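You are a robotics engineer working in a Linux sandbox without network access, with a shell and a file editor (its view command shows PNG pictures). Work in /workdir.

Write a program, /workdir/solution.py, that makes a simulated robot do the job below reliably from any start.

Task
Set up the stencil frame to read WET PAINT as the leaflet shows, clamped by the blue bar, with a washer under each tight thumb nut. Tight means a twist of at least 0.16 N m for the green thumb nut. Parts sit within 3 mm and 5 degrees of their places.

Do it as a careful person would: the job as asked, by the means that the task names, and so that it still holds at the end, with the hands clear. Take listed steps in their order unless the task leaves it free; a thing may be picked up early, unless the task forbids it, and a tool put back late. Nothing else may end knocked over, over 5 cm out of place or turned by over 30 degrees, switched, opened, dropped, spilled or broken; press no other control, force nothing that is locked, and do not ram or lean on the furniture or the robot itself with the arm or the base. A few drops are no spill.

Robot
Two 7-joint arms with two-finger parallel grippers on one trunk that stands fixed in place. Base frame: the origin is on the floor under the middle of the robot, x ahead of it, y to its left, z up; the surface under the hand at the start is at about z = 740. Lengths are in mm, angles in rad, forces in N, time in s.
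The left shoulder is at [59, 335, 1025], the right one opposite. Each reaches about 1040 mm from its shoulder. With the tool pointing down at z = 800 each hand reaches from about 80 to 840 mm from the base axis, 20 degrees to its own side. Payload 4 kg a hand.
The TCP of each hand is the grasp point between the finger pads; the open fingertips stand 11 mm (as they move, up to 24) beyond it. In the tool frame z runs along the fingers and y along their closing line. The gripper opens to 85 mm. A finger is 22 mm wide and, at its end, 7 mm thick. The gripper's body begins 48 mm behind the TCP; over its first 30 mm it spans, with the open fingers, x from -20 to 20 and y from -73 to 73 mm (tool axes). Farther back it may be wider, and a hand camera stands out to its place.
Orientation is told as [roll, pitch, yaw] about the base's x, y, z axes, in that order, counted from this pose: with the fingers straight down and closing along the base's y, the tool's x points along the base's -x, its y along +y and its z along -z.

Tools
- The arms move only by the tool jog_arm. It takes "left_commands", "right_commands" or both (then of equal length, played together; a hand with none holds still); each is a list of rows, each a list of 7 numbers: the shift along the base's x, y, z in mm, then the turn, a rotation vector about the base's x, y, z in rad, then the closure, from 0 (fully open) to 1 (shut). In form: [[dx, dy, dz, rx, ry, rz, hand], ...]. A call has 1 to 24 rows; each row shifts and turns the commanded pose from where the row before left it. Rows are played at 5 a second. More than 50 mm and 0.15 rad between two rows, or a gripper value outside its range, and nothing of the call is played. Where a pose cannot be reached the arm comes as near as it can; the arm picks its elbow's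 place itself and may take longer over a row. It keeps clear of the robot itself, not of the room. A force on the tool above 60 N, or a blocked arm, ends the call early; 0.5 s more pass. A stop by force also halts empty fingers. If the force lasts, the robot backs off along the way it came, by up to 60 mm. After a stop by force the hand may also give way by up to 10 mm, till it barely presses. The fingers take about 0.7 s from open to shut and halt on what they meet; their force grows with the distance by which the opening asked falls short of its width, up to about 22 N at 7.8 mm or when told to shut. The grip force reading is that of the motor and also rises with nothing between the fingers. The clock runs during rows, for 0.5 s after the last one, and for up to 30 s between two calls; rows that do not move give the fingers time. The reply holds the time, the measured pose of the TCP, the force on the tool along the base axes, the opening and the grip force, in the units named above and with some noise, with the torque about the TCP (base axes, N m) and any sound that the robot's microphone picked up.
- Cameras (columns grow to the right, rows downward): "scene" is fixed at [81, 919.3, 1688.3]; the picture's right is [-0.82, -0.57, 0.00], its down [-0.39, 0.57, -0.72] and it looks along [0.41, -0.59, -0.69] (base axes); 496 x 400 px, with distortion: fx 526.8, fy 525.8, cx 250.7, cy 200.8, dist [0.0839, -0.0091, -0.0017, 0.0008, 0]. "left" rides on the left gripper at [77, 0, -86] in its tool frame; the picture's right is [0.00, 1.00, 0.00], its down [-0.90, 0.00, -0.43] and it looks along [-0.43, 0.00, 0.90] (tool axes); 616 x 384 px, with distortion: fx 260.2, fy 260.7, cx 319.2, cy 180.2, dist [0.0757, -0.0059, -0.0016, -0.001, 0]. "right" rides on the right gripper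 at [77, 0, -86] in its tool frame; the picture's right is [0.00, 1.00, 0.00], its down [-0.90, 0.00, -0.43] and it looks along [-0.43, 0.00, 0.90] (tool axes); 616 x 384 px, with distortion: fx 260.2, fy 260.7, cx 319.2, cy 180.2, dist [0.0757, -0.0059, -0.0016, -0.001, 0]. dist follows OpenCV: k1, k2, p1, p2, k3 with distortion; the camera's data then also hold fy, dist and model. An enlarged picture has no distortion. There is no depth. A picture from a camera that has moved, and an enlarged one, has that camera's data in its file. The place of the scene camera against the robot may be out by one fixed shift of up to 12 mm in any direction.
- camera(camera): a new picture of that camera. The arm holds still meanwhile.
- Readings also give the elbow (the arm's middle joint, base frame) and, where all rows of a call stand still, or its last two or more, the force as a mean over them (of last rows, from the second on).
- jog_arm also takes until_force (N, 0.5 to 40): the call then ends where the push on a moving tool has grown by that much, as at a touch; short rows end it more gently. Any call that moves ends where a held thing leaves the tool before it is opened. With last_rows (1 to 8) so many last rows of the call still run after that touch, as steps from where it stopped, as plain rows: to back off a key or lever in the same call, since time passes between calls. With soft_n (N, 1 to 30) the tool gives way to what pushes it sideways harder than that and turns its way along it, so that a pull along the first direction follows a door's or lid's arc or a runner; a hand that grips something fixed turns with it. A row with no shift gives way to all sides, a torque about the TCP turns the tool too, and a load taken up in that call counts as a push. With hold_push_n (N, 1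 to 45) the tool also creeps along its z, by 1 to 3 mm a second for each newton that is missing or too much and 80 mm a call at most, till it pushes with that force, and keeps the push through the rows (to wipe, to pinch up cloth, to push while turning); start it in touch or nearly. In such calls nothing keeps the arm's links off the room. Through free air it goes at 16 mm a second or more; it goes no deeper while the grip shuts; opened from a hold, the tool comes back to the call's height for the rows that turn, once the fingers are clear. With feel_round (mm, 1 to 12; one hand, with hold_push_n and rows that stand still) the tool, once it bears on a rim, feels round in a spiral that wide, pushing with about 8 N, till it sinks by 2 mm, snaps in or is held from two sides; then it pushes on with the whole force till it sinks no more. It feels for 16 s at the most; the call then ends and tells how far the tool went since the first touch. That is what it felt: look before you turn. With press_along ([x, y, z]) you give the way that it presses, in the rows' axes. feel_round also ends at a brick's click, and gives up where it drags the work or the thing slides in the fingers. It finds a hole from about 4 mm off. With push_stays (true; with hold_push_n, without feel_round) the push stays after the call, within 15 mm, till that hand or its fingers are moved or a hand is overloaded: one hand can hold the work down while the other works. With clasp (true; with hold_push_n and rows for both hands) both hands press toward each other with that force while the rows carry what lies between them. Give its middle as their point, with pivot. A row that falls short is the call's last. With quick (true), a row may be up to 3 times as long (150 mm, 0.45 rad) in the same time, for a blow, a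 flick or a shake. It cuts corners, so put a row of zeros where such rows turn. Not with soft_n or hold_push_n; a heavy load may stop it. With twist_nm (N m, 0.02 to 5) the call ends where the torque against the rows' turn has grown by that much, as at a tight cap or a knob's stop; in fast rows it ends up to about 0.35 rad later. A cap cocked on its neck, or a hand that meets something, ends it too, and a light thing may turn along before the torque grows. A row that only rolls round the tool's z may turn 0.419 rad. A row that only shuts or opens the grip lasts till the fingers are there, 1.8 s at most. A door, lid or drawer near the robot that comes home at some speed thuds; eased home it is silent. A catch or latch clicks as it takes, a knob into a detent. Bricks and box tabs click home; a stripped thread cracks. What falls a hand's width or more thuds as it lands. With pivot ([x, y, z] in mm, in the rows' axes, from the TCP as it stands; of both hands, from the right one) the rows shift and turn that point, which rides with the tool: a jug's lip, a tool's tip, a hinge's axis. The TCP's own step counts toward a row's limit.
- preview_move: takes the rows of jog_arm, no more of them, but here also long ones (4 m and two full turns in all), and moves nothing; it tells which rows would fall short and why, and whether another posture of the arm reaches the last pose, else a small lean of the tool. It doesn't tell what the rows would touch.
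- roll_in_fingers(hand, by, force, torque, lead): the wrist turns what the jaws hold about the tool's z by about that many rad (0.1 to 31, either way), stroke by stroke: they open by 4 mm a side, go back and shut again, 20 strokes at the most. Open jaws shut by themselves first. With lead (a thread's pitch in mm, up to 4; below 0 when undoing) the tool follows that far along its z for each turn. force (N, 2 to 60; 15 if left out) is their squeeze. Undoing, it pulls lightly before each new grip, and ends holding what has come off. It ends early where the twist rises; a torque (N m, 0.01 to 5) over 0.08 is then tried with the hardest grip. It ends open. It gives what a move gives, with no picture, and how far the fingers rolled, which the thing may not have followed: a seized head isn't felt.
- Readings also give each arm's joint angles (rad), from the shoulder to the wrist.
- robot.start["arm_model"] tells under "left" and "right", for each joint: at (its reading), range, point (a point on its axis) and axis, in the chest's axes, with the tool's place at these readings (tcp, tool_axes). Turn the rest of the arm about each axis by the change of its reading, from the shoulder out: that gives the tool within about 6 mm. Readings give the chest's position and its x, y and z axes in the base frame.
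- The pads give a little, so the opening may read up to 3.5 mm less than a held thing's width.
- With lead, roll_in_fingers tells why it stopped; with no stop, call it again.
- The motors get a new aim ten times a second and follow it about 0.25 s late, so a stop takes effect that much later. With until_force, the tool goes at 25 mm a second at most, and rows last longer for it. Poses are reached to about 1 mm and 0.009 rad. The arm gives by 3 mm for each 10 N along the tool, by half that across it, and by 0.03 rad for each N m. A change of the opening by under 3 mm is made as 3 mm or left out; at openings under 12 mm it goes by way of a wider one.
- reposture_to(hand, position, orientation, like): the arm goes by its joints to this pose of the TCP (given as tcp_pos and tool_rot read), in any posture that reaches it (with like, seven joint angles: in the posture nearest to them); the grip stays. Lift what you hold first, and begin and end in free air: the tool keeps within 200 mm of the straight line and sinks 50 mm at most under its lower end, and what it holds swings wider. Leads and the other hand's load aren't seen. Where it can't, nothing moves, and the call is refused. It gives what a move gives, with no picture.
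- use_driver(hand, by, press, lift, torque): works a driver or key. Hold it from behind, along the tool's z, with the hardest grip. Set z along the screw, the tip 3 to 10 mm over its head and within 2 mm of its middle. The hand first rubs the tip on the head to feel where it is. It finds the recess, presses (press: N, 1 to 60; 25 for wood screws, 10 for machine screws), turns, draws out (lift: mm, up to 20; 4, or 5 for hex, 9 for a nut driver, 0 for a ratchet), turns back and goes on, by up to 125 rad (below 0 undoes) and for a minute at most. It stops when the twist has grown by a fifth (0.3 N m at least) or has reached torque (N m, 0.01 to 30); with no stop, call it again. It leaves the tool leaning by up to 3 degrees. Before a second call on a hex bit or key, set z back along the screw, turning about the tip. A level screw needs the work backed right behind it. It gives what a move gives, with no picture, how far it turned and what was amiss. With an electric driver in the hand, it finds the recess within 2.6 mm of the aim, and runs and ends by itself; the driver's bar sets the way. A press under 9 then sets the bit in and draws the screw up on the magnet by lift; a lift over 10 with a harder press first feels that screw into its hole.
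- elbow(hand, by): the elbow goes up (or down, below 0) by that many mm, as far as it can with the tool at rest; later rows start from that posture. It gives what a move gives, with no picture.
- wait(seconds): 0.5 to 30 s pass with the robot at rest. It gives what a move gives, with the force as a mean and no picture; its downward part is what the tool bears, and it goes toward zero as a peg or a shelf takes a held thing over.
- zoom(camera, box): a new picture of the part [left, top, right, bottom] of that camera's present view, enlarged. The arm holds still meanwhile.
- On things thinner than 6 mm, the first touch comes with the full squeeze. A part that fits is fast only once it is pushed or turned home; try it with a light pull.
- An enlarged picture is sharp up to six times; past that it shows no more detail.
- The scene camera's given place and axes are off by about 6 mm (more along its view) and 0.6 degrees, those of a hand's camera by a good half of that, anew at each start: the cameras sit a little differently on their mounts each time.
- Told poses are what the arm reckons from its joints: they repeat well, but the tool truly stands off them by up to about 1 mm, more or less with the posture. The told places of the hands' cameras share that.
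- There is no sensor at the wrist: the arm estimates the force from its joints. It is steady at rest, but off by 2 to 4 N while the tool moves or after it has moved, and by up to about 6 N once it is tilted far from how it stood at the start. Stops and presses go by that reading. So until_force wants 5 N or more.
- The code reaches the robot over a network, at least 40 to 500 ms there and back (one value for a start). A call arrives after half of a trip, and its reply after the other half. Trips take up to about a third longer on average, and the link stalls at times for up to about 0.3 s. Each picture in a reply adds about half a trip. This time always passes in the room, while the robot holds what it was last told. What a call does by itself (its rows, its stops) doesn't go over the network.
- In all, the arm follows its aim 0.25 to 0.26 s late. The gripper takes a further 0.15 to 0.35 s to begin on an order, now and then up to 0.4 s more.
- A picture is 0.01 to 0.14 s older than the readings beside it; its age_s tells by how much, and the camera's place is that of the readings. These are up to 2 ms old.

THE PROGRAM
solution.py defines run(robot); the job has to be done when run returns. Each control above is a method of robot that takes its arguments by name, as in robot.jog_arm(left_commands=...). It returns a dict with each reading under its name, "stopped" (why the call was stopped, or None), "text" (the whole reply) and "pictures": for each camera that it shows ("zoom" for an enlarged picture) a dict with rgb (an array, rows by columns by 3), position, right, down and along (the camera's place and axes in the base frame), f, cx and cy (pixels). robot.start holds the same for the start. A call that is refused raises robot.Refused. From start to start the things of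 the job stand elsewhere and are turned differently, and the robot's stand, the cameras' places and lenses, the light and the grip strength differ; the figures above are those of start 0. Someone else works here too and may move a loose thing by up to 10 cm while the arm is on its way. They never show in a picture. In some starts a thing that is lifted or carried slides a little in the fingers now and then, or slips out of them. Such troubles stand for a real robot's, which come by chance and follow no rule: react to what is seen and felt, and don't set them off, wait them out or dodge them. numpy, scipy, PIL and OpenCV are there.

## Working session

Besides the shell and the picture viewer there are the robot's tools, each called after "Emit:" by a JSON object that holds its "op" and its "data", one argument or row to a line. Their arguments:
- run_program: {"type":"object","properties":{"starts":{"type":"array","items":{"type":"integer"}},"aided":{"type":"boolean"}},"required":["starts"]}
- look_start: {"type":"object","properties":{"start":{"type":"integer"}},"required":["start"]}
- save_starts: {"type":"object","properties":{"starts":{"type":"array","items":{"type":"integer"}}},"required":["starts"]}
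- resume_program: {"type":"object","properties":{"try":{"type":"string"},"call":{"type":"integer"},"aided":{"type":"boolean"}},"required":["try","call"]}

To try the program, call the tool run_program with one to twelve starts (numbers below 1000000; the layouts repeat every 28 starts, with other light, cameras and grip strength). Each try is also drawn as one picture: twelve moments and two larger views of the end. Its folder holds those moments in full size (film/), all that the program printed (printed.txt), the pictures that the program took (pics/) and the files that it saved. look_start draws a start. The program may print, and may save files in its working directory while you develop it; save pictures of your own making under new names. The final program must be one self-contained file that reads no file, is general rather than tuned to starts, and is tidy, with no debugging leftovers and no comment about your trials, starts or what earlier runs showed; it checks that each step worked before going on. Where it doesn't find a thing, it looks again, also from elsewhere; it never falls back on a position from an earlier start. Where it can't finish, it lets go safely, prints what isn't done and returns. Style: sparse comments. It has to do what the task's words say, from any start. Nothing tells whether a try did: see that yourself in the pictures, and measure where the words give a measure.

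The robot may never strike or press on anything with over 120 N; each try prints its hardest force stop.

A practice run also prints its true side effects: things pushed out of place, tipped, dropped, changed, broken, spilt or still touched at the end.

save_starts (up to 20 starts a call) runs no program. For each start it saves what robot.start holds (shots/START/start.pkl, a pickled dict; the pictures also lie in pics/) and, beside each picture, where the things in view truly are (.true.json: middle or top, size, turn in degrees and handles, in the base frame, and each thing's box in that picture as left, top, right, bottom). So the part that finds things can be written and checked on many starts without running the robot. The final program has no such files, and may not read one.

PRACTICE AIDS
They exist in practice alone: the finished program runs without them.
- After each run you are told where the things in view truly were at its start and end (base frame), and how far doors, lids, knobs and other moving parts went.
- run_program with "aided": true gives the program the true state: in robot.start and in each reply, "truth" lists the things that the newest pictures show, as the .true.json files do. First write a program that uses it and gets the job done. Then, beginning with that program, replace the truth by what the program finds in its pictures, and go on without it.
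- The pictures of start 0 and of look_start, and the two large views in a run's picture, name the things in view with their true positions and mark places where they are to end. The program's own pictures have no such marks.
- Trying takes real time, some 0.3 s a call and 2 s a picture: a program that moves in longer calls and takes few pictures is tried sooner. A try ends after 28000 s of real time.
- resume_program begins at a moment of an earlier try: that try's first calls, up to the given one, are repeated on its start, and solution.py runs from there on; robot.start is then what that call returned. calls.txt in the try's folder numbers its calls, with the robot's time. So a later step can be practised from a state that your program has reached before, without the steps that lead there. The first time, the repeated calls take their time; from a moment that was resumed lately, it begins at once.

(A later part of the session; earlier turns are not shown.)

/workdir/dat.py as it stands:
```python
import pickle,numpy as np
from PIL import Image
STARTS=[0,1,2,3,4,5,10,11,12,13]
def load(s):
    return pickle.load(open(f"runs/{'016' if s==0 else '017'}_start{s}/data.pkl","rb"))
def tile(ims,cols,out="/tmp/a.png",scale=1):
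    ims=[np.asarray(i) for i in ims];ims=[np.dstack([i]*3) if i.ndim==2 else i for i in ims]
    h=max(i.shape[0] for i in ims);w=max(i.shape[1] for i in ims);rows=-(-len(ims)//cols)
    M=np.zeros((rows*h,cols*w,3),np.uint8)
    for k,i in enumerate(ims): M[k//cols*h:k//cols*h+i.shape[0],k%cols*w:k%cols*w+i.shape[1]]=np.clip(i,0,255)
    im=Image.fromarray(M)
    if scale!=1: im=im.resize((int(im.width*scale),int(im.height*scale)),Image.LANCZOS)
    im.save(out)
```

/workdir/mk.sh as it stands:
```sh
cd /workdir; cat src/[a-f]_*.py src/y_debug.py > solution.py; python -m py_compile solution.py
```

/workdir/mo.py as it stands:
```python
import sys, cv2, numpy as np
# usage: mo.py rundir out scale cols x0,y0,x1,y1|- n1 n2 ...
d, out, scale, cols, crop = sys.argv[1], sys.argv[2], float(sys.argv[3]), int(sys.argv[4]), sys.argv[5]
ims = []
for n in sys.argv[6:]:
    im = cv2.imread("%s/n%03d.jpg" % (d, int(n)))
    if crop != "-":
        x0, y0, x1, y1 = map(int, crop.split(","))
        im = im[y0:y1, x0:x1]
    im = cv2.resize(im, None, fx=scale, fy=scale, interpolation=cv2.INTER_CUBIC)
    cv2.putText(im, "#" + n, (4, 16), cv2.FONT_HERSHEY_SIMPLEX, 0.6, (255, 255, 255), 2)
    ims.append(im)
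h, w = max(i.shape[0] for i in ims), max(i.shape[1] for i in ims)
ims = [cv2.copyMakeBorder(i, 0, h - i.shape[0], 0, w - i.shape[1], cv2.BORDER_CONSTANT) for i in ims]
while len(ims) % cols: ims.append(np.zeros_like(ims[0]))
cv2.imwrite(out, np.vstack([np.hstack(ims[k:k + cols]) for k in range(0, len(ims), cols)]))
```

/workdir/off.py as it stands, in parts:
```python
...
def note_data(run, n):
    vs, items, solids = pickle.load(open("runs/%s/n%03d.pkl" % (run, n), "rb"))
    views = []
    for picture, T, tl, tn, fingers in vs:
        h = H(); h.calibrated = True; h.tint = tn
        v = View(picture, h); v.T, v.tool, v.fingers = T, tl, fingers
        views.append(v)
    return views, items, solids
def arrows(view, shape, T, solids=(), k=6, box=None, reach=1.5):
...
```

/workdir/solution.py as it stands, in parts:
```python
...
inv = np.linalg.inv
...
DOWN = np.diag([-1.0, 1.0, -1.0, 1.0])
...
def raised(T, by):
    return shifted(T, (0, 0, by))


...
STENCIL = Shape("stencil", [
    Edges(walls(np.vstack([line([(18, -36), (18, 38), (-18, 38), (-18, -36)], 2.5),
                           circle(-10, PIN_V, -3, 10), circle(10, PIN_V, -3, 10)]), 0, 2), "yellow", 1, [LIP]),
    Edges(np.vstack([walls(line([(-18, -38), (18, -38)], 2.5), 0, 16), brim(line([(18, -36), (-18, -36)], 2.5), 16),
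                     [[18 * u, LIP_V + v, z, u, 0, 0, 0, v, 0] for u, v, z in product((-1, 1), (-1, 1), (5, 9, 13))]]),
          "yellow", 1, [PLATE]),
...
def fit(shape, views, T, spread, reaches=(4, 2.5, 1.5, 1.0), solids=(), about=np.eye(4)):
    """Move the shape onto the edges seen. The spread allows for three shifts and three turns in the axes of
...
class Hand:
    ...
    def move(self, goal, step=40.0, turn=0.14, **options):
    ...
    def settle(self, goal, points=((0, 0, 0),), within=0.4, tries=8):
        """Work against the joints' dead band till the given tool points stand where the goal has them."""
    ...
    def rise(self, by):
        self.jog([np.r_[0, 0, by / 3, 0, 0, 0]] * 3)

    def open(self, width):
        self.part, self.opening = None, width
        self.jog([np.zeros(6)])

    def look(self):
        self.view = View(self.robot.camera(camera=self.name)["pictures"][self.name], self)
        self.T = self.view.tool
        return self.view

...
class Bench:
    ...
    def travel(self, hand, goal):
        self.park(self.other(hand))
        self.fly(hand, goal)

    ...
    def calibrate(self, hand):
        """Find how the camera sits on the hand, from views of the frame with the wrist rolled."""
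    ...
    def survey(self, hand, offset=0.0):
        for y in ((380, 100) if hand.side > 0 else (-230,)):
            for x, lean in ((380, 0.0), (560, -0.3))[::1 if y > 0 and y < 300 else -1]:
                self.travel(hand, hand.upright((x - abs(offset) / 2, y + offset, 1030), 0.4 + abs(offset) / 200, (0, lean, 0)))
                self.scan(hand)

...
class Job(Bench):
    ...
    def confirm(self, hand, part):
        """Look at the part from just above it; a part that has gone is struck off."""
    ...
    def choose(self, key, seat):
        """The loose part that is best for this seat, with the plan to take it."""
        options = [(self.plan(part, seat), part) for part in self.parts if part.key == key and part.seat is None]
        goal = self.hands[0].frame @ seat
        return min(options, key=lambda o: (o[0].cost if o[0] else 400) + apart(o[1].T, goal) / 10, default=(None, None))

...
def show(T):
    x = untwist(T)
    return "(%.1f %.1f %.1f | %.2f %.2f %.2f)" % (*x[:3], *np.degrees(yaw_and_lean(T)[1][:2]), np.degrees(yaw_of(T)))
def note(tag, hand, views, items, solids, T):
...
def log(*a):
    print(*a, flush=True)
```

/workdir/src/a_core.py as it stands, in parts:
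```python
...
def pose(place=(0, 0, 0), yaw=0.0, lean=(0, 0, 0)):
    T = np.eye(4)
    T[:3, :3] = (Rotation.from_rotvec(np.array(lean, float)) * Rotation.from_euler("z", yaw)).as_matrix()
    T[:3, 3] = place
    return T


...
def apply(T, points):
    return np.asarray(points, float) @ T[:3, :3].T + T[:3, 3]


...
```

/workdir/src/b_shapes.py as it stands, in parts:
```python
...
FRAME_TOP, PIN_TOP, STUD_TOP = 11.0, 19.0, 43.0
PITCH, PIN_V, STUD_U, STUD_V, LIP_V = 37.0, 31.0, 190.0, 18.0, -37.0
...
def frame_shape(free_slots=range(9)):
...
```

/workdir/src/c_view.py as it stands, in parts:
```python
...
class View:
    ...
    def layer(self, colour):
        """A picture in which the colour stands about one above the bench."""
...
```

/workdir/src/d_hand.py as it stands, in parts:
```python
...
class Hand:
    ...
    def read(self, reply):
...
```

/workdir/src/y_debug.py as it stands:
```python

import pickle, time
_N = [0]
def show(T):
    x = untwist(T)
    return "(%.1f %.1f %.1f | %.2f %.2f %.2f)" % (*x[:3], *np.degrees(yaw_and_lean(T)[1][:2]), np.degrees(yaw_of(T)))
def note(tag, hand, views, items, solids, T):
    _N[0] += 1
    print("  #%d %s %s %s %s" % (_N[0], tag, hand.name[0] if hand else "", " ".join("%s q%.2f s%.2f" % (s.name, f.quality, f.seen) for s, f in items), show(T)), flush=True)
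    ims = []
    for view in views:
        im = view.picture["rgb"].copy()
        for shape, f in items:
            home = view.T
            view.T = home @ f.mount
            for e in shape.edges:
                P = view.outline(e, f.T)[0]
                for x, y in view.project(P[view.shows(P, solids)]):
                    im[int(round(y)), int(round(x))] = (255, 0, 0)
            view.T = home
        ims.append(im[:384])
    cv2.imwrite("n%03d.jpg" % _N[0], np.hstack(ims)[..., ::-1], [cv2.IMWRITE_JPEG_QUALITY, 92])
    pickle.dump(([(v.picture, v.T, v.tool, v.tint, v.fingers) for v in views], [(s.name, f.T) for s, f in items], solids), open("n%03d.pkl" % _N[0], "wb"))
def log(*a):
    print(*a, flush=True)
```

View /tmp/a.png

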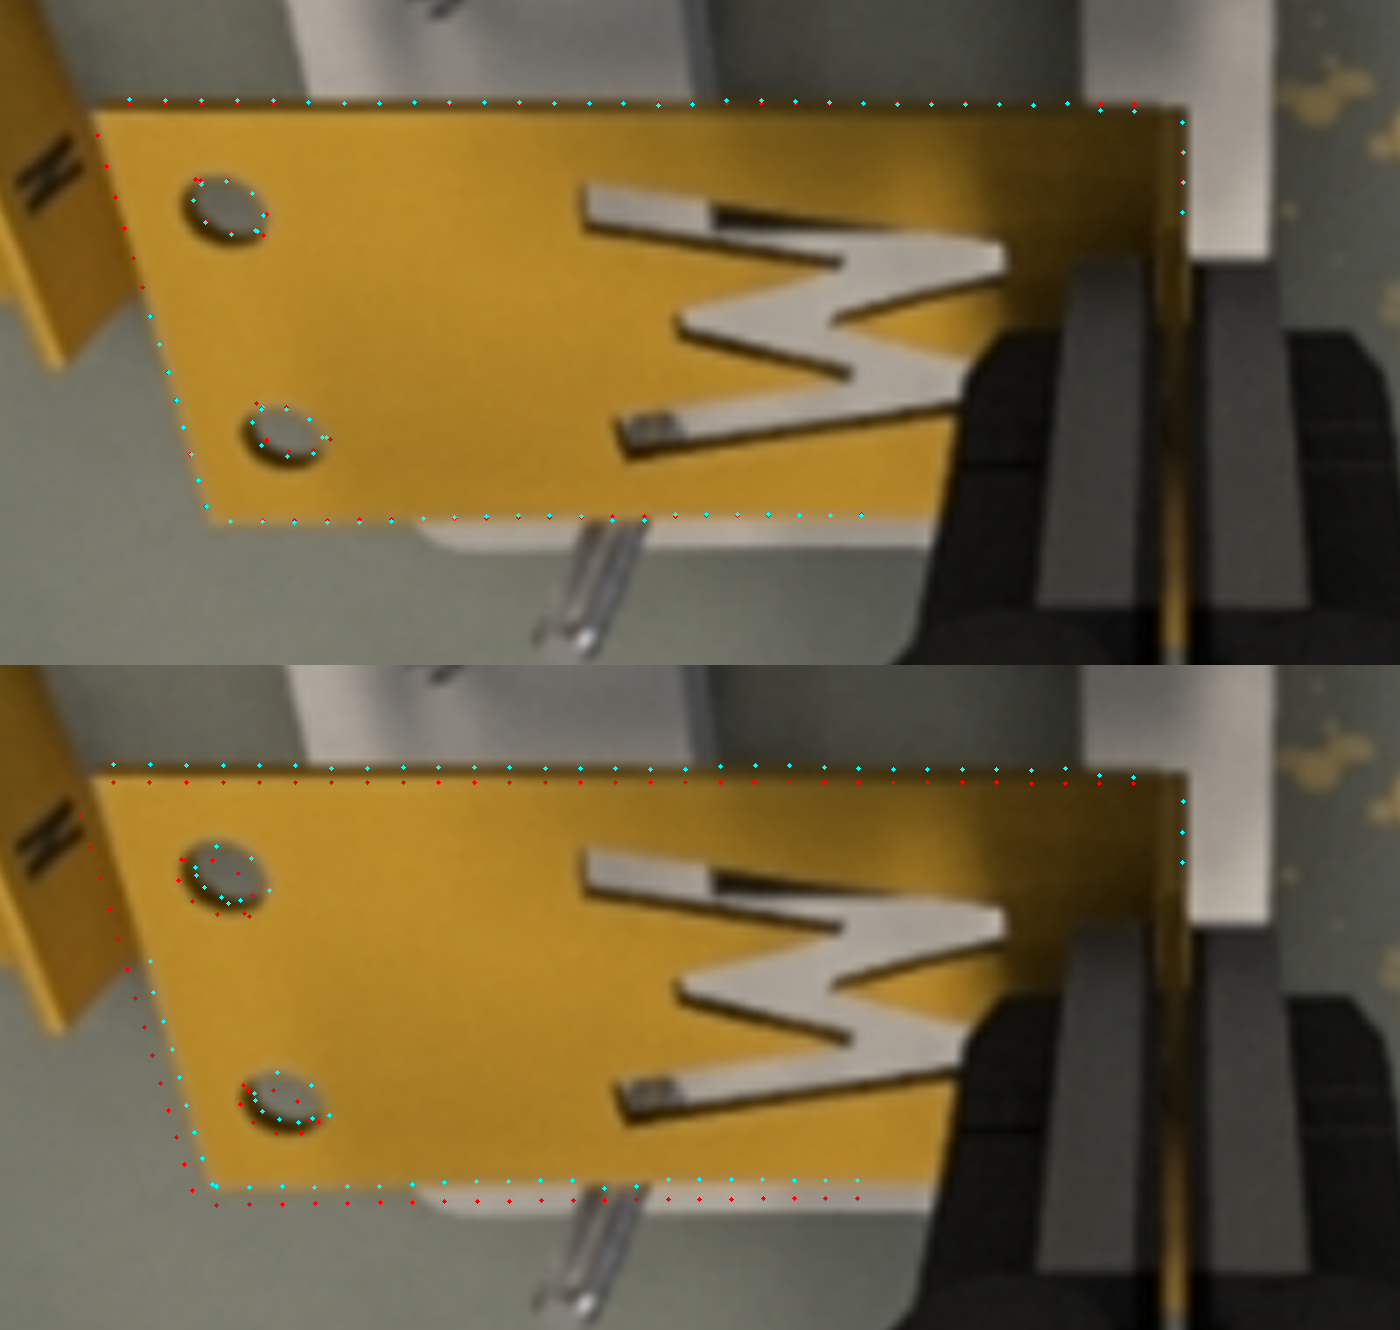

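```bash
cd /workdir && cp -r src src_bak1 && cat > /tmp/exp.py <<'EOF'

class Exp(Job):
    def snap(self, hand, part, tag):
        v = hand.look()
        f = fit(STENCIL, [v], part.T, [3, 3, 3, 0.004, 0.004, 0.08])
        g = fit(STENCIL, [v], part.T, [3, 3, 0.05, 0.004, 0.004, 0.08])
        note(tag, hand, [v], [(STENCIL, f)], (), inv(hand.T) @ f.T @ DOWN)
        log("     world free", show(f.T), "flat q%.2f" % g.quality, show(g.T), "hand", show(hand.T @ DOWN), "w", hand.width)
    def run(self):
        hand = self.hands[0]
        self.calibrate(hand)
        self.hands[1].frame = hand.frame
        self.survey(hand)
        self.hands = [hand, self.hands[1]]
        for key, seat in self.steps[:3]:
            plan, part = self.choose(key, seat)
            hand.opening = 14
            self.travel(hand, raised(part.T @ plan.grasp, 45))
            self.confirm(hand, part)
            self.snap(hand, part, "high")
            goal = part.T @ plan.grasp
            hand.move(raised(goal, 18)); hand.settle(raised(goal, 18), [(0, 0, 20)], within=0.7, tries=3)
            hand.move(goal, step=6, until_force=8)
            self.snap(hand, part, "open")
            hand.open(0.0)
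            self.snap(hand, part, "shut")
            grip = inv(hand.T) @ part.T
            home = part.T
            for k in range(2):
                hand.rise(10)
                part.T = hand.T @ grip
                self.snap(hand, part, "lifted")
            for k in range(2):
                hand.rise(-10)
                part.T = hand.T @ grip
                self.snap(hand, part, "lowered")
            for k in range(3):
                hand.rise(-1.2)
                r = self.robot.wait(seconds=0.5)
                log("force", r["left_contact_force"])
                part.T = home
                self.snap(hand, part, "pressed")
            hand.open(14); hand.rise(30)

def run(robot):
    Exp(robot).run()
EOF
sh mk.sh; cat /tmp/exp.py >> solution.py
```

```text
(no output)
```

Emit:
{"op": "run_program", "data": {
  "starts": [1]
}}

```text
start 1: the program ran to its end; ended at 116 s after 117 calls; force stops 0; side effects: none; picture: runs/022_start1/film.png
truly, at the start (base frame, mm): stencil frame middle [576.0, 231.0, 761.0], turned -89.0 degrees; letter stencil middle [696.0, 81.0, 748.0], turned -94.0 degrees; letter stencil middle [681.0, 337.0, 748.0], turned -91.0 degrees; letter stencil middle [770.0, -80.0, 748.0], turned 55.0 degrees; blank stencil middle [697.0, 195.0, 748.0], turned -92.0 degrees; letter stencil middle [761.0, 503.0, 748.0], turned 53.0 degrees; letter stencil middle [689.0, 15.0, 748.0], turned -101.0 degrees; letter stencil middle [689.0, 256.0, 748.0], turned -84.0 degrees; letter stencil middle [686.0, 396.0, 748.0], turned -85.0 degrees; letter stencil middle [693.0, 139.0, 748.0], turned -89.0 degrees; blue clamp bar middle [397.0, 197.0, 746.0], turned -81.0 degrees; steel washer middle [653.0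, 508.0, 757.0], turned 59.0 degrees; steel washer middle [632.0, -83.0, 757.0], turned 86.0 degrees; green thumb nut middle [593.0, 572.0, 748.0], turned -135.0 degrees; green thumb nut middle [507.0, -52.0, 748.0], turned 99.0 degrees; orange end disc middle [520.0, -240.0, 745.0], turned 90.0 degrees
truly, at the end (base frame, mm): stencil frame middle [576.0, 231.0, 761.0], turned -89.0 degrees; letter stencil middle [696.0, 80.0, 748.0], turned -94.0 degrees; letter stencil middle [681.0, 337.0, 748.0], turned -91.0 degrees; letter stencil middle [770.0, -80.0, 748.0], turned 55.0 degrees; blank stencil middle [697.0, 195.0, 748.0], turned -92.0 degrees; letter stencil middle [761.0, 503.0, 748.0], turned 53.0 degrees; letter stencil middle [689.0, 15.0, 748.0], turned -101.0 degrees; letter stencil middle [689.0, 256.0, 748.0], turned -84.0 degrees; letter stencil middle [686.0, 396.0, 748.0], turned -85.0 degrees; letter stencil middle [693.0, 139.0, 748.0], turned -89.0 degrees; blue clamp bar middle [397.0, 197.0, 746.0], turned -81.0 degrees; steel washer middle [653.0, 508.0, 757.0], turned 59.0 degrees; steel washer middle [632.0, -83.0, 757.0], turned 86.0 degrees; green thumb nut middle [593.0, 572.0, 748.0], turned -135.0 degrees; green thumb nut middle [507.0, -52.0, 748.0], turned 99.0 degrees; stencil leaflet middle [851.0, 214.0, 873.0], turned -91.0 degrees
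9 0.05 89.38) w 2.0
  #40 examine 0.75 l stencil q0.93 s0.95 (693.1 139.3 740.2 | -0.29 -0.26 -89.18)
  #41 high l stencil q0.93 s0.95 (-0.7 -36.2 76.8 | 0.80 0.64 -179.78)
     world free (692.9 139.3 739.8 | -0.52 -0.40 -89.20) flat q0.93 (692.8 139.1 740.2 | -0.49 -0.32 -89.19) hand (657.2 137.8 816.9 | 0.11 0.41 91.01) w 13.9
  #42 open l stencil q0.91 s0.90 (-1.2 -36.9 30.2 | -0.14 -0.08 179.43)
     world free (692.9 139.4 739.9 | -0.54 -0.05 -88.98) flat q0.90 (692.8 139.2 740.2 | -0.46 -0.01 -88.96) hand (655.9 138.2 770.0 | -0.61 -0.19 90.45) w 13.9
  #43 shut l stencil q0.95 s0.77 (-1.8 -37.8 31.9 | -0.18 -0.55 179.73)
     world free (693.8 139.9 738.4 | -0.09 -0.01 -89.26) flat q0.92 (692.6 138.7 740.2 | -0.44 -0.27 -89.46) hand (656.0 138.1 770.2 | -0.63 -0.19 90.47) w 2.0
  #44 lifted l stencil q0.87 s0.83 (-1.8 -37.9 32.4 | -0.41 -0.68 179.43)
     world free (694.4 140.9 747.5 | 0.04 0.23 -88.97) flat q0.81 (693.4 139.9 749.0 | -0.17 0.01 -89.25) hand (656.4 139.1 779.8 | -0.64 -0.18 90.46) w 2.0
  #45 lifted l stencil q0.81 s0.77 (-1.0 -37.4 31.4 | -0.18 -0.36 179.63)
     world free (693.5 139.9 758.7 | -0.26 -0.03 -89.17) flat q0.80 (693.3 139.5 759.3 | -0.22 0.10 -89.09) hand (656.0 139.0 790.0 | -0.62 -0.21 90.46) w 2.0
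  #46 lowered l stencil q0.86 s0.77 (-1.4 -37.5 31.9 | -0.33 -0.59 179.50)
     world free (693.8 140.5 747.6 | -0.02 0.19 -89.03) flat q0.84 (693.0 139.8 748.6 | -0.20 -0.05 -89.27) hand (656.2 139.1 779.4 | -0.61 -0.15 90.46) w 2.0
  #47 lowered l stencil q0.95 s0.77 (-1.7 -37.7 31.9 | -0.23 -0.58 179.81)
     world free (694.2 140.7 738.2 | -0.06 0.02 -89.37) flat q0.93 (693.3 139.9 739.4 | -0.36 -0.29 -89.60) hand (656.4 139.0 769.9 | -0.64 -0.21 90.44) w 2.0
force [1.9, 2.2, 2.7]
  #48 pressed l stencil q0.94 s0.77 (-1.8 -37.8 31.9 | -0.23 -0.60 179.80)
     world free (694.4 140.7 738.2 | -0.05 0.00 -89.34) flat q0.91 (693.1 139.4 740.2 | -0.43 -0.22 -89.51) hand (656.5 139.0 769.9 | -0.64 -0.23 90.46) w 2.0
force [0.9, 2.7, 4.6]
  #49 pressed l stencil q0.95 s0.77 (-1.8 -37.8 31.9 | -0.19 -0.58 179.76)
     world free (694.4 140.8 738.2 | -0.07 -0.01 -89.31) flat q0.92 (693.1 139.4 740.2 | -0.41 -0.19 -89.46) hand (656.5 139.0 769.9 | -0.64 -0.21 90.46) w 2.0
force [-0.3, 3.1, 7.6]
  #50 pressed l stencil q0.95 s0.77 (-1.7 -37.7 31.8 | -0.23 -0.59 179.77)
     world free (694.5 140.7 738.3 | -0.06 -0.01 -89.31) flat q0.91 (693.3 139.4 740.2 | -0.41 -0.24 -89.50) hand (656.7 139.0 769.9 | -0.64 -0.24 90.46) w 2.0
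```

```bash
cd /workdir && sed -n '18,$p' runs/022_start1/printed.txt | cut -c1-200 | head -52; python mo.py runs/022_start1 /tmp/a.png 4 2 140,165,380,290 41 42 43 44
```

```text
  #18 examine 0.79 l stencil q0.92 s0.96 (696.0 81.4 740.0 | -0.22 -0.13 -94.46)
  #19 high l stencil q0.91 s0.96 (-0.4 -37.7 75.9 | 0.73 0.46 -179.92)
     world free (696.2 81.6 739.9 | -0.37 -0.22 -94.52) flat q0.91 (696.2 81.5 740.0 | -0.36 -0.19 -94.51) hand (659.2 83.9 816.0 | 0.14 0.47 85.56) w 13.9
  #20 open l stencil q0.89 s0.91 (0.3 -37.3 30.1 | -0.30 -0.21 179.93)
     world free (696.6 81.3 739.9 | -0.37 0.21 -94.37) flat q0.90 (696.5 81.3 740.0 | -0.40 0.11 -94.45) hand (659.4 84.9 769.9 | -0.60 -0.08 85.57) w 13.9
  #21 shut l stencil q0.97 s0.77 (-0.6 -37.8 31.8 | -0.30 -0.77 179.75)
     world free (697.2 82.2 738.3 | 0.18 0.15 -94.19) flat q0.92 (696.0 81.2 740.0 | -0.21 -0.07 -94.39) hand (659.4 84.8 770.1 | -0.61 -0.08 85.56) w 2.0
  #22 lifted l stencil q0.88 s0.77 (-0.4 -37.8 31.9 | -0.39 -0.79 179.53)
     world free (697.2 81.8 747.9 | 0.20 0.21 -93.95) flat q0.83 (696.6 81.2 748.9 | 0.08 0.12 -94.08) hand (659.5 84.7 779.7 | -0.62 -0.11 85.58) w 2.0
  #23 lifted l stencil q0.98 s0.77 (-0.1 -37.4 31.4 | -0.31 -0.66 179.68)
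     world free (696.4 81.7 758.2 | 0.09 0.22 -94.11) flat q1.00 (696.2 81.5 758.7 | 0.11 0.31 -94.06) hand (659.0 84.9 789.6 | -0.59 -0.04 85.57) w 2.0
  #24 lowered l stencil q0.86 s0.77 (0.7 -36.6 30.3 | -0.21 -0.53 179.86)
     world free (696.2 80.7 749.7 | -0.06 0.12 -94.31) flat q0.85 (696.7 81.2 748.9 | -0.04 0.03 -94.31) hand (659.7 84.6 779.9 | -0.60 -0.04 85.55) w 2.0
  #25 lowered l stencil q0.97 s0.77 (-0.5 -37.8 31.7 | -0.32 -0.76 179.73)
     world free (696.7 81.6 738.5 | 0.18 0.16 -94.15) flat q0.96 (696.4 81.2 739.2 | 0.15 0.31 -94.07) hand (659.0 84.4 770.1 | -0.61 -0.10 85.58) w 2.0
force [0.4, 1.8, 3.5]
  #26 pressed l stencil q0.96 s0.77 (-0.6 -37.8 31.8 | -0.31 -0.76 179.72)
     world free (696.8 81.7 738.4 | 0.18 0.14 -94.14) flat q0.93 (695.6 80.7 740.0 | -0.21 -0.13 -94.39) hand (659.0 84.4 770.1 | -0.61 -0.11 85.58) w 2.0
force [-0.3, 2.0, 5.1]
  #27 pressed l stencil q0.96 s0.77 (-0.6 -37.8 31.8 | -0.34 -0.78 179.73)
     world free (696.9 81.7 738.4 | 0.19 0.16 -94.15) flat q0.93 (695.8 80.7 740.0 | -0.18 -0.05 -94.34) hand (659.1 84.4 770.1 | -0.61 -0.12 85.58) w 2.0
force [-0.9, 2.3, 6.4]
  #28 pressed l stencil q0.97 s0.77 (-0.6 -37.8 31.8 | -0.35 -0.77 179.72)
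     world free (697.1 81.6 738.4 | 0.18 0.15 -94.14) flat q0.93 (695.9 80.6 740.0 | -0.19 -0.07 -94.33) hand (659.2 84.3 770.1 | -0.61 -0.14 85.58) w 2.0
  #29 examine 0.80 l stencil q0.94 s1.00 (680.7 337.9 740.0 | -0.03 0.11 -90.73)
  #30 high l stencil q0.95 s1.00 (-0.2 -36.9 77.1 | 0.73 0.23 179.71)
     world free (680.6 337.9 740.0 | -0.05 0.19 -90.67) flat q0.95 (680.6 337.9 740.0 | -0.05 0.17 -90.67) hand (644.9 338.0 817.7 | 0.19 0.92 89.05) w 13.9
  #31 open l stencil q0.90 s0.90 (-0.3 -36.7 29.4 | 0.03 -0.16 -179.86)
     world free (680.8 338.0 739.6 | -0.13 0.12 -90.75) flat q0.90 (680.7 337.8 740.0 | -0.10 0.28 -90.66) hand (644.2 338.3 769.1 | -0.29 0.16 89.39) w 13.9
  #32 shut l stencil q0.95 s0.77 (-1.0 -37.6 30.5 | -0.25 -0.48 179.54)
     world free (681.8 338.7 738.8 | 0.22 0.38 -90.14) flat q0.92 (681.0 337.9 740.0 | -0.05 0.09 -90.33) hand (644.3 338.3 769.3 | -0.26 0.13 89.41) w 2.0
  #33 lifted l stencil q0.83 s0.77 (-0.9 -37.5 31.0 | -0.32 -0.48 179.14)
     world free (681.6 338.7 748.2 | 0.23 0.46 -89.76) flat q0.83 (681.4 338.3 748.8 | 0.27 0.49 -89.73) hand (644.2 338.3 779.3 | -0.25 0.15 89.38) w 2.0
  #34 lifted l stencil q0.90 s0.77 (-0.4 -37.2 30.3 | -0.33 -0.44 179.47)
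     world free (681.7 338.3 758.7 | 0.18 0.44 -90.10) flat q0.90 (681.6 338.2 758.9 | 0.18 0.49 -90.07) hand (644.5 338.5 789.0 | -0.27 0.12 89.37) w 2.0
  #35 lowered l stencil q0.84 s0.77 (-1.3 -37.8 31.6 | -0.38 -0.52 179.21)
     world free (682.0 339.2 746.9 | 0.26 0.52 -89.84) flat q0.83 (680.9 338.1 748.7 | 0.07 0.29 -90.05) hand (644.3 338.5 778.6 | -0.26 0.15 89.37) w 2.0
  #36 lowered l stencil q0.91 s0.77 (0.0 -36.7 29.0 | -0.20 -0.28 179.62)
     world free (680.7 337.8 740.1 | 0.02 0.34 -90.26) flat q0.94 (681.5 338.6 738.8 | 0.23 0.35 -90.24) hand (644.1 338.3 769.2 | -0.26 0.14 89.36) w 2.0
force [2.1, 1.1, 3.6]
  #37 pressed l stencil q0.92 s0.76 (0.2 -36.5 28.7 | -0.09 -0.09 179.75)
     world free (680.7 337.8 740.5 | -0.09 0.18 -90.37) flat q0.93 (681.0 338.2 740.0 | -0.02 0.15 -90.38) hand (644.3 338.5 769.3 | -0.18 0.09 89.38) w 2.0
force [1.5, 1.0, 5.3]
  #38 pressed l stencil q0.92 s0.76 (0.1 -36.5 28.8 | -0.10 -0.11 179.75)
     world free (680.9 337.9 740.4 | -0.07 0.18 -90.36) flat q0.93 (681.1 338.2 740.0 | -0.03 0.11 -90.41) hand (644.4 338.5 769.3 | -0.18 0.08 89.38) w 2.0
force [0.4, 1.1, 8.4]
  #39 pressed l stencil q0.92 s0.76 (0.1 -36.6 28.9 | -0.12 -0.15 179.73)
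     world free (681.1 337.9 740.2 | -0.04 0.18 -90.35) flat q0.93 (681.2 338.1 740.0 | -0.01 0.14 -90.38) hand (644.5 338.5 769.1 | -0.19 0.05 89.38) w 2.0
  #40 examine 0.75 l stencil q0.93 s0.95 (693.1 139.3 740.2 | -0.29 -0.26 -89.18)
  #41 high l stencil q0.93 s0.95 (-0.7 -36.2 76.8 | 0.80 0.64 -179.78)
     world free (692.9 139.3 739.8 | -0.52 -0.40 -89.20) flat q0.93 (692.8 139.1 740.2 | -0.49 -0.32 -89.19) hand (657.2 137.8 816.9 | 0.11 0.41 91.01) w 13.9
  #42 open l stencil q0.91 s0.90 (-1.2 -36.9 30.2 | -0.14 -0.08 179.43)
```

View /tmp/a.png

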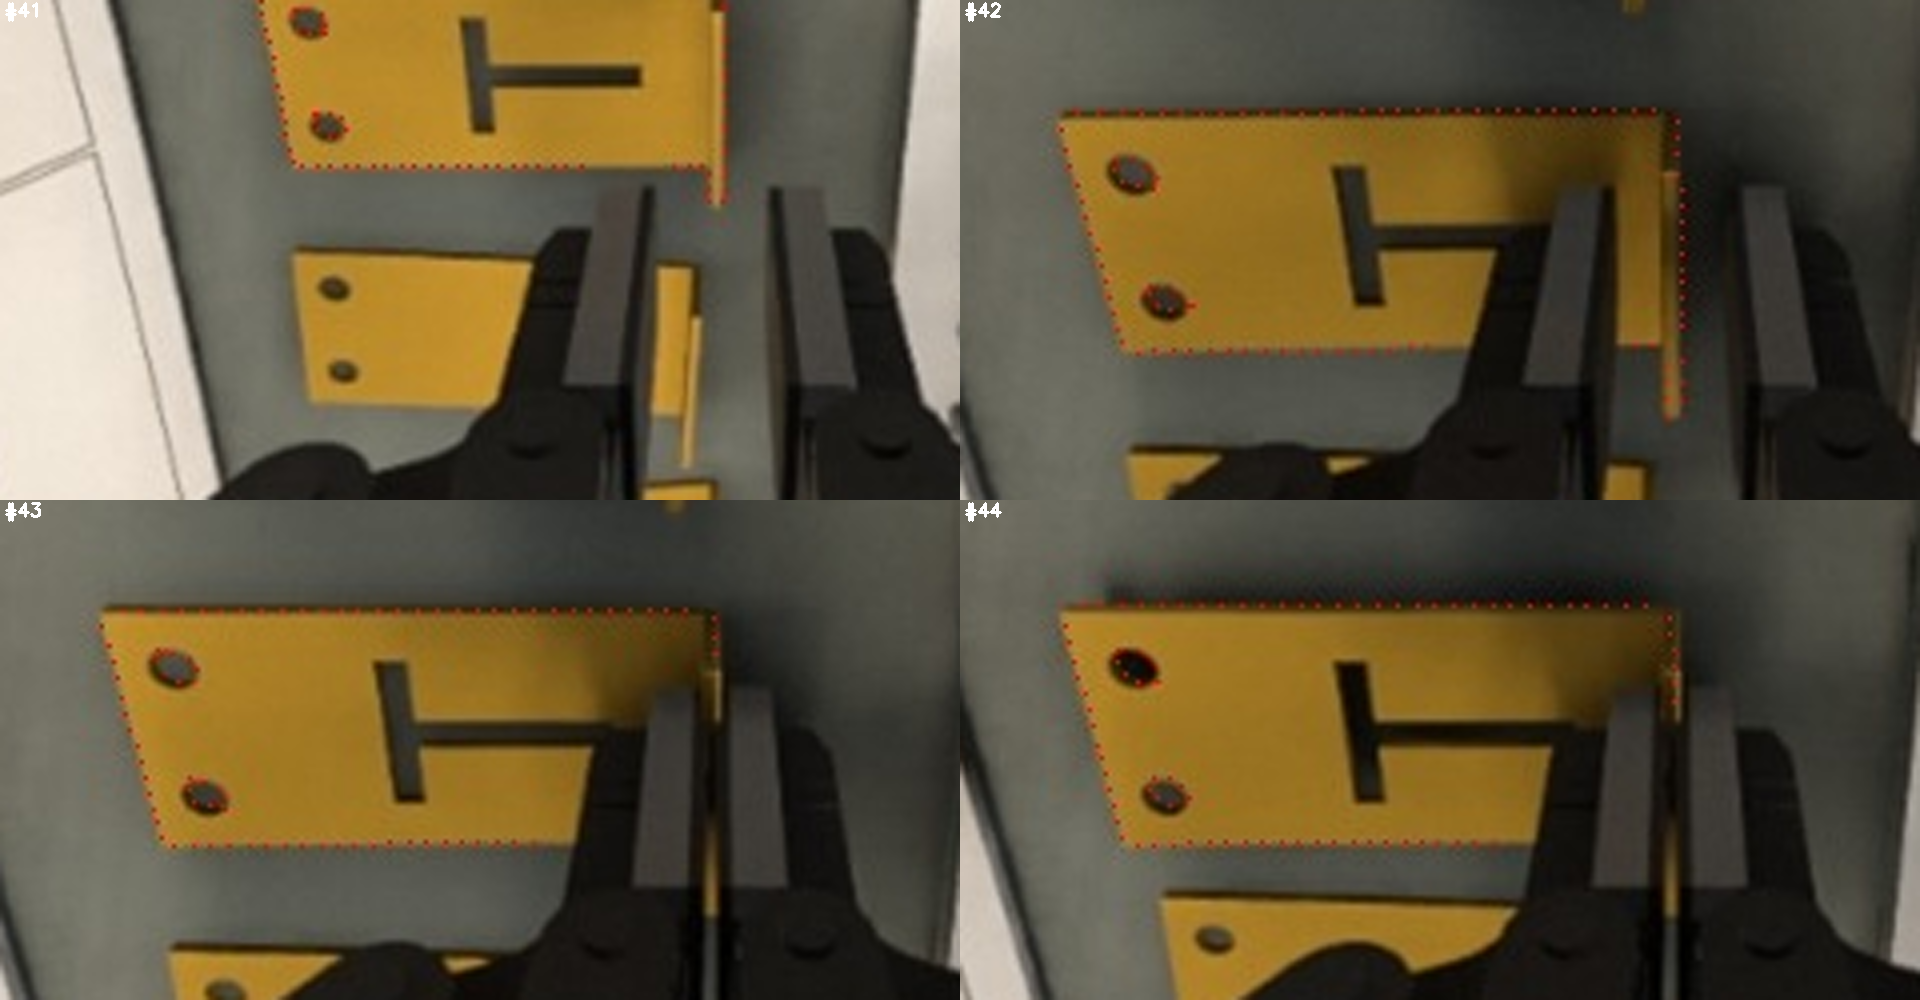

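```bash
cd /workdir && cat > t2.py <<'EOF'
from off import *
import re
txt = open("runs/021_start1/printed.txt").read().splitlines()
def seatfit(views, frame, seat, others):
    pins = [(frame, frame_shape().boxes[1])]
    about = pose((0, LIP_V, 0))
    out = []
    for tilt in (0, 0.1):
        start = frame @ seat @ about @ pose(lean=(tilt, 0, 0)) @ inv(about)
        f = fit(STENCIL, views, start, [1.5, 0.7, 0.2, 0.06, 0.004, 0.03], (3, 2, 1.5, 1), others + pins, about)
        miss = apply(inv(seat) @ inv(frame) @ f.T, [(-10, PIN_V, 0), (10, PIN_V, 0), (0, LIP_V, 0)]) - [(-10, PIN_V, 0), (10, PIN_V, 0), (0, LIP_V, 0)]
        out.append("q%.2f s%.2f %s" % (f.quality, f.seen, np.round(miss, 1).tolist()))
    return out
for n, slot in ((30,0),(32,0),(41,1),(43,1),(58,2),(60,2)):
    views, items, solids = note_data("021_start1", n)
    frame = note_data("021_start1", n-1)[1][0][1]
    print(n, *seatfit(views, frame, pose((PITCH*(slot-4),0,FRAME_TOP)), list(solids)), sep="\n   ")
EOF
python t2.py
```

```text
30
   q0.93 s0.39 [[-1.2, 0.4, -1.3], [-1.3, 0.8, -1.3], [-0.1, 0.6, 0.0]]
   q0.93 s0.39 [[-0.9, 0.5, -0.8], [-0.9, 0.8, -0.8], [-0.1, 0.6, 0.1]]
32
   q0.95 s0.56 [[0.5, 1.0, 0.7], [0.5, 1.0, 0.7], [0.5, 1.0, 0.1]]
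   q0.96 s0.68 [[-0.3, 0.5, -1.0], [-0.3, 0.7, -1.0], [0.4, 0.6, 0.1]]
41
   q0.59 s0.34 [[0.9, 0.0, 2.7], [0.9, -0.1, 2.7], [0.4, 0.0, -0.0]]
   q0.57 s0.35 [[1.5, 0.4, 3.9], [1.5, 0.1, 3.9], [0.5, 0.4, 0.0]]
43
   q0.83 s0.46 [[0.8, 0.0, -1.1], [0.8, 0.3, -1.1], [1.6, 0.2, -0.0]]
   q0.83 s0.47 [[0.8, 0.0, -1.1], [0.8, 0.3, -1.1], [1.6, 0.2, -0.0]]
58
   q0.85 s0.23 [[-0.4, -0.1, -0.2], [-0.4, 0.3, -0.2], [1.0, 0.1, -0.0]]
   q0.90 s0.36 [[-0.1, -0.0, -0.1], [-0.1, 0.2, -0.1], [0.8, 0.1, -0.1]]
60
   q0.84 s0.43 [[0.7, 0.4, -1.2], [0.7, 0.6, -1.3], [1.5, 0.5, -0.1]]
   q0.92 s0.32 [[1.6, 0.6, 3.4], [1.6, 0.7, 3.4], [1.9, 0.7, 0.1]]
```

```bash
cd /workdir && cat > t1.py <<'EOF'
from off import *
ims=[]
for n, slot in ((41,1),(43,1),(60,2)):
    views, items, solids = note_data("021_start1", n)
    frame = note_data("021_start1", n-1)[1][0][1]
    v = views[0]; T = frame @ pose((PITCH*(slot-4),0,FRAME_TOP))
    ims.append(arrows(v, STENCIL, T, k=6, box=(150,155,350,255), reach=2.5, solids=list(solids)))
    lay = cv2.resize((v.layer("yellow")*255).astype(np.uint8), None, fx=6, fy=6, interpolation=cv2.INTER_CUBIC)[155*6:255*6,150*6:250*6]
    ims[-1] = np.hstack([ims[-1], np.dstack([lay]*3)])
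cv2.imwrite("/tmp/a.png", np.vstack(ims)[..., ::-1])
EOF
python t1.py
```

```text
(no output)
```

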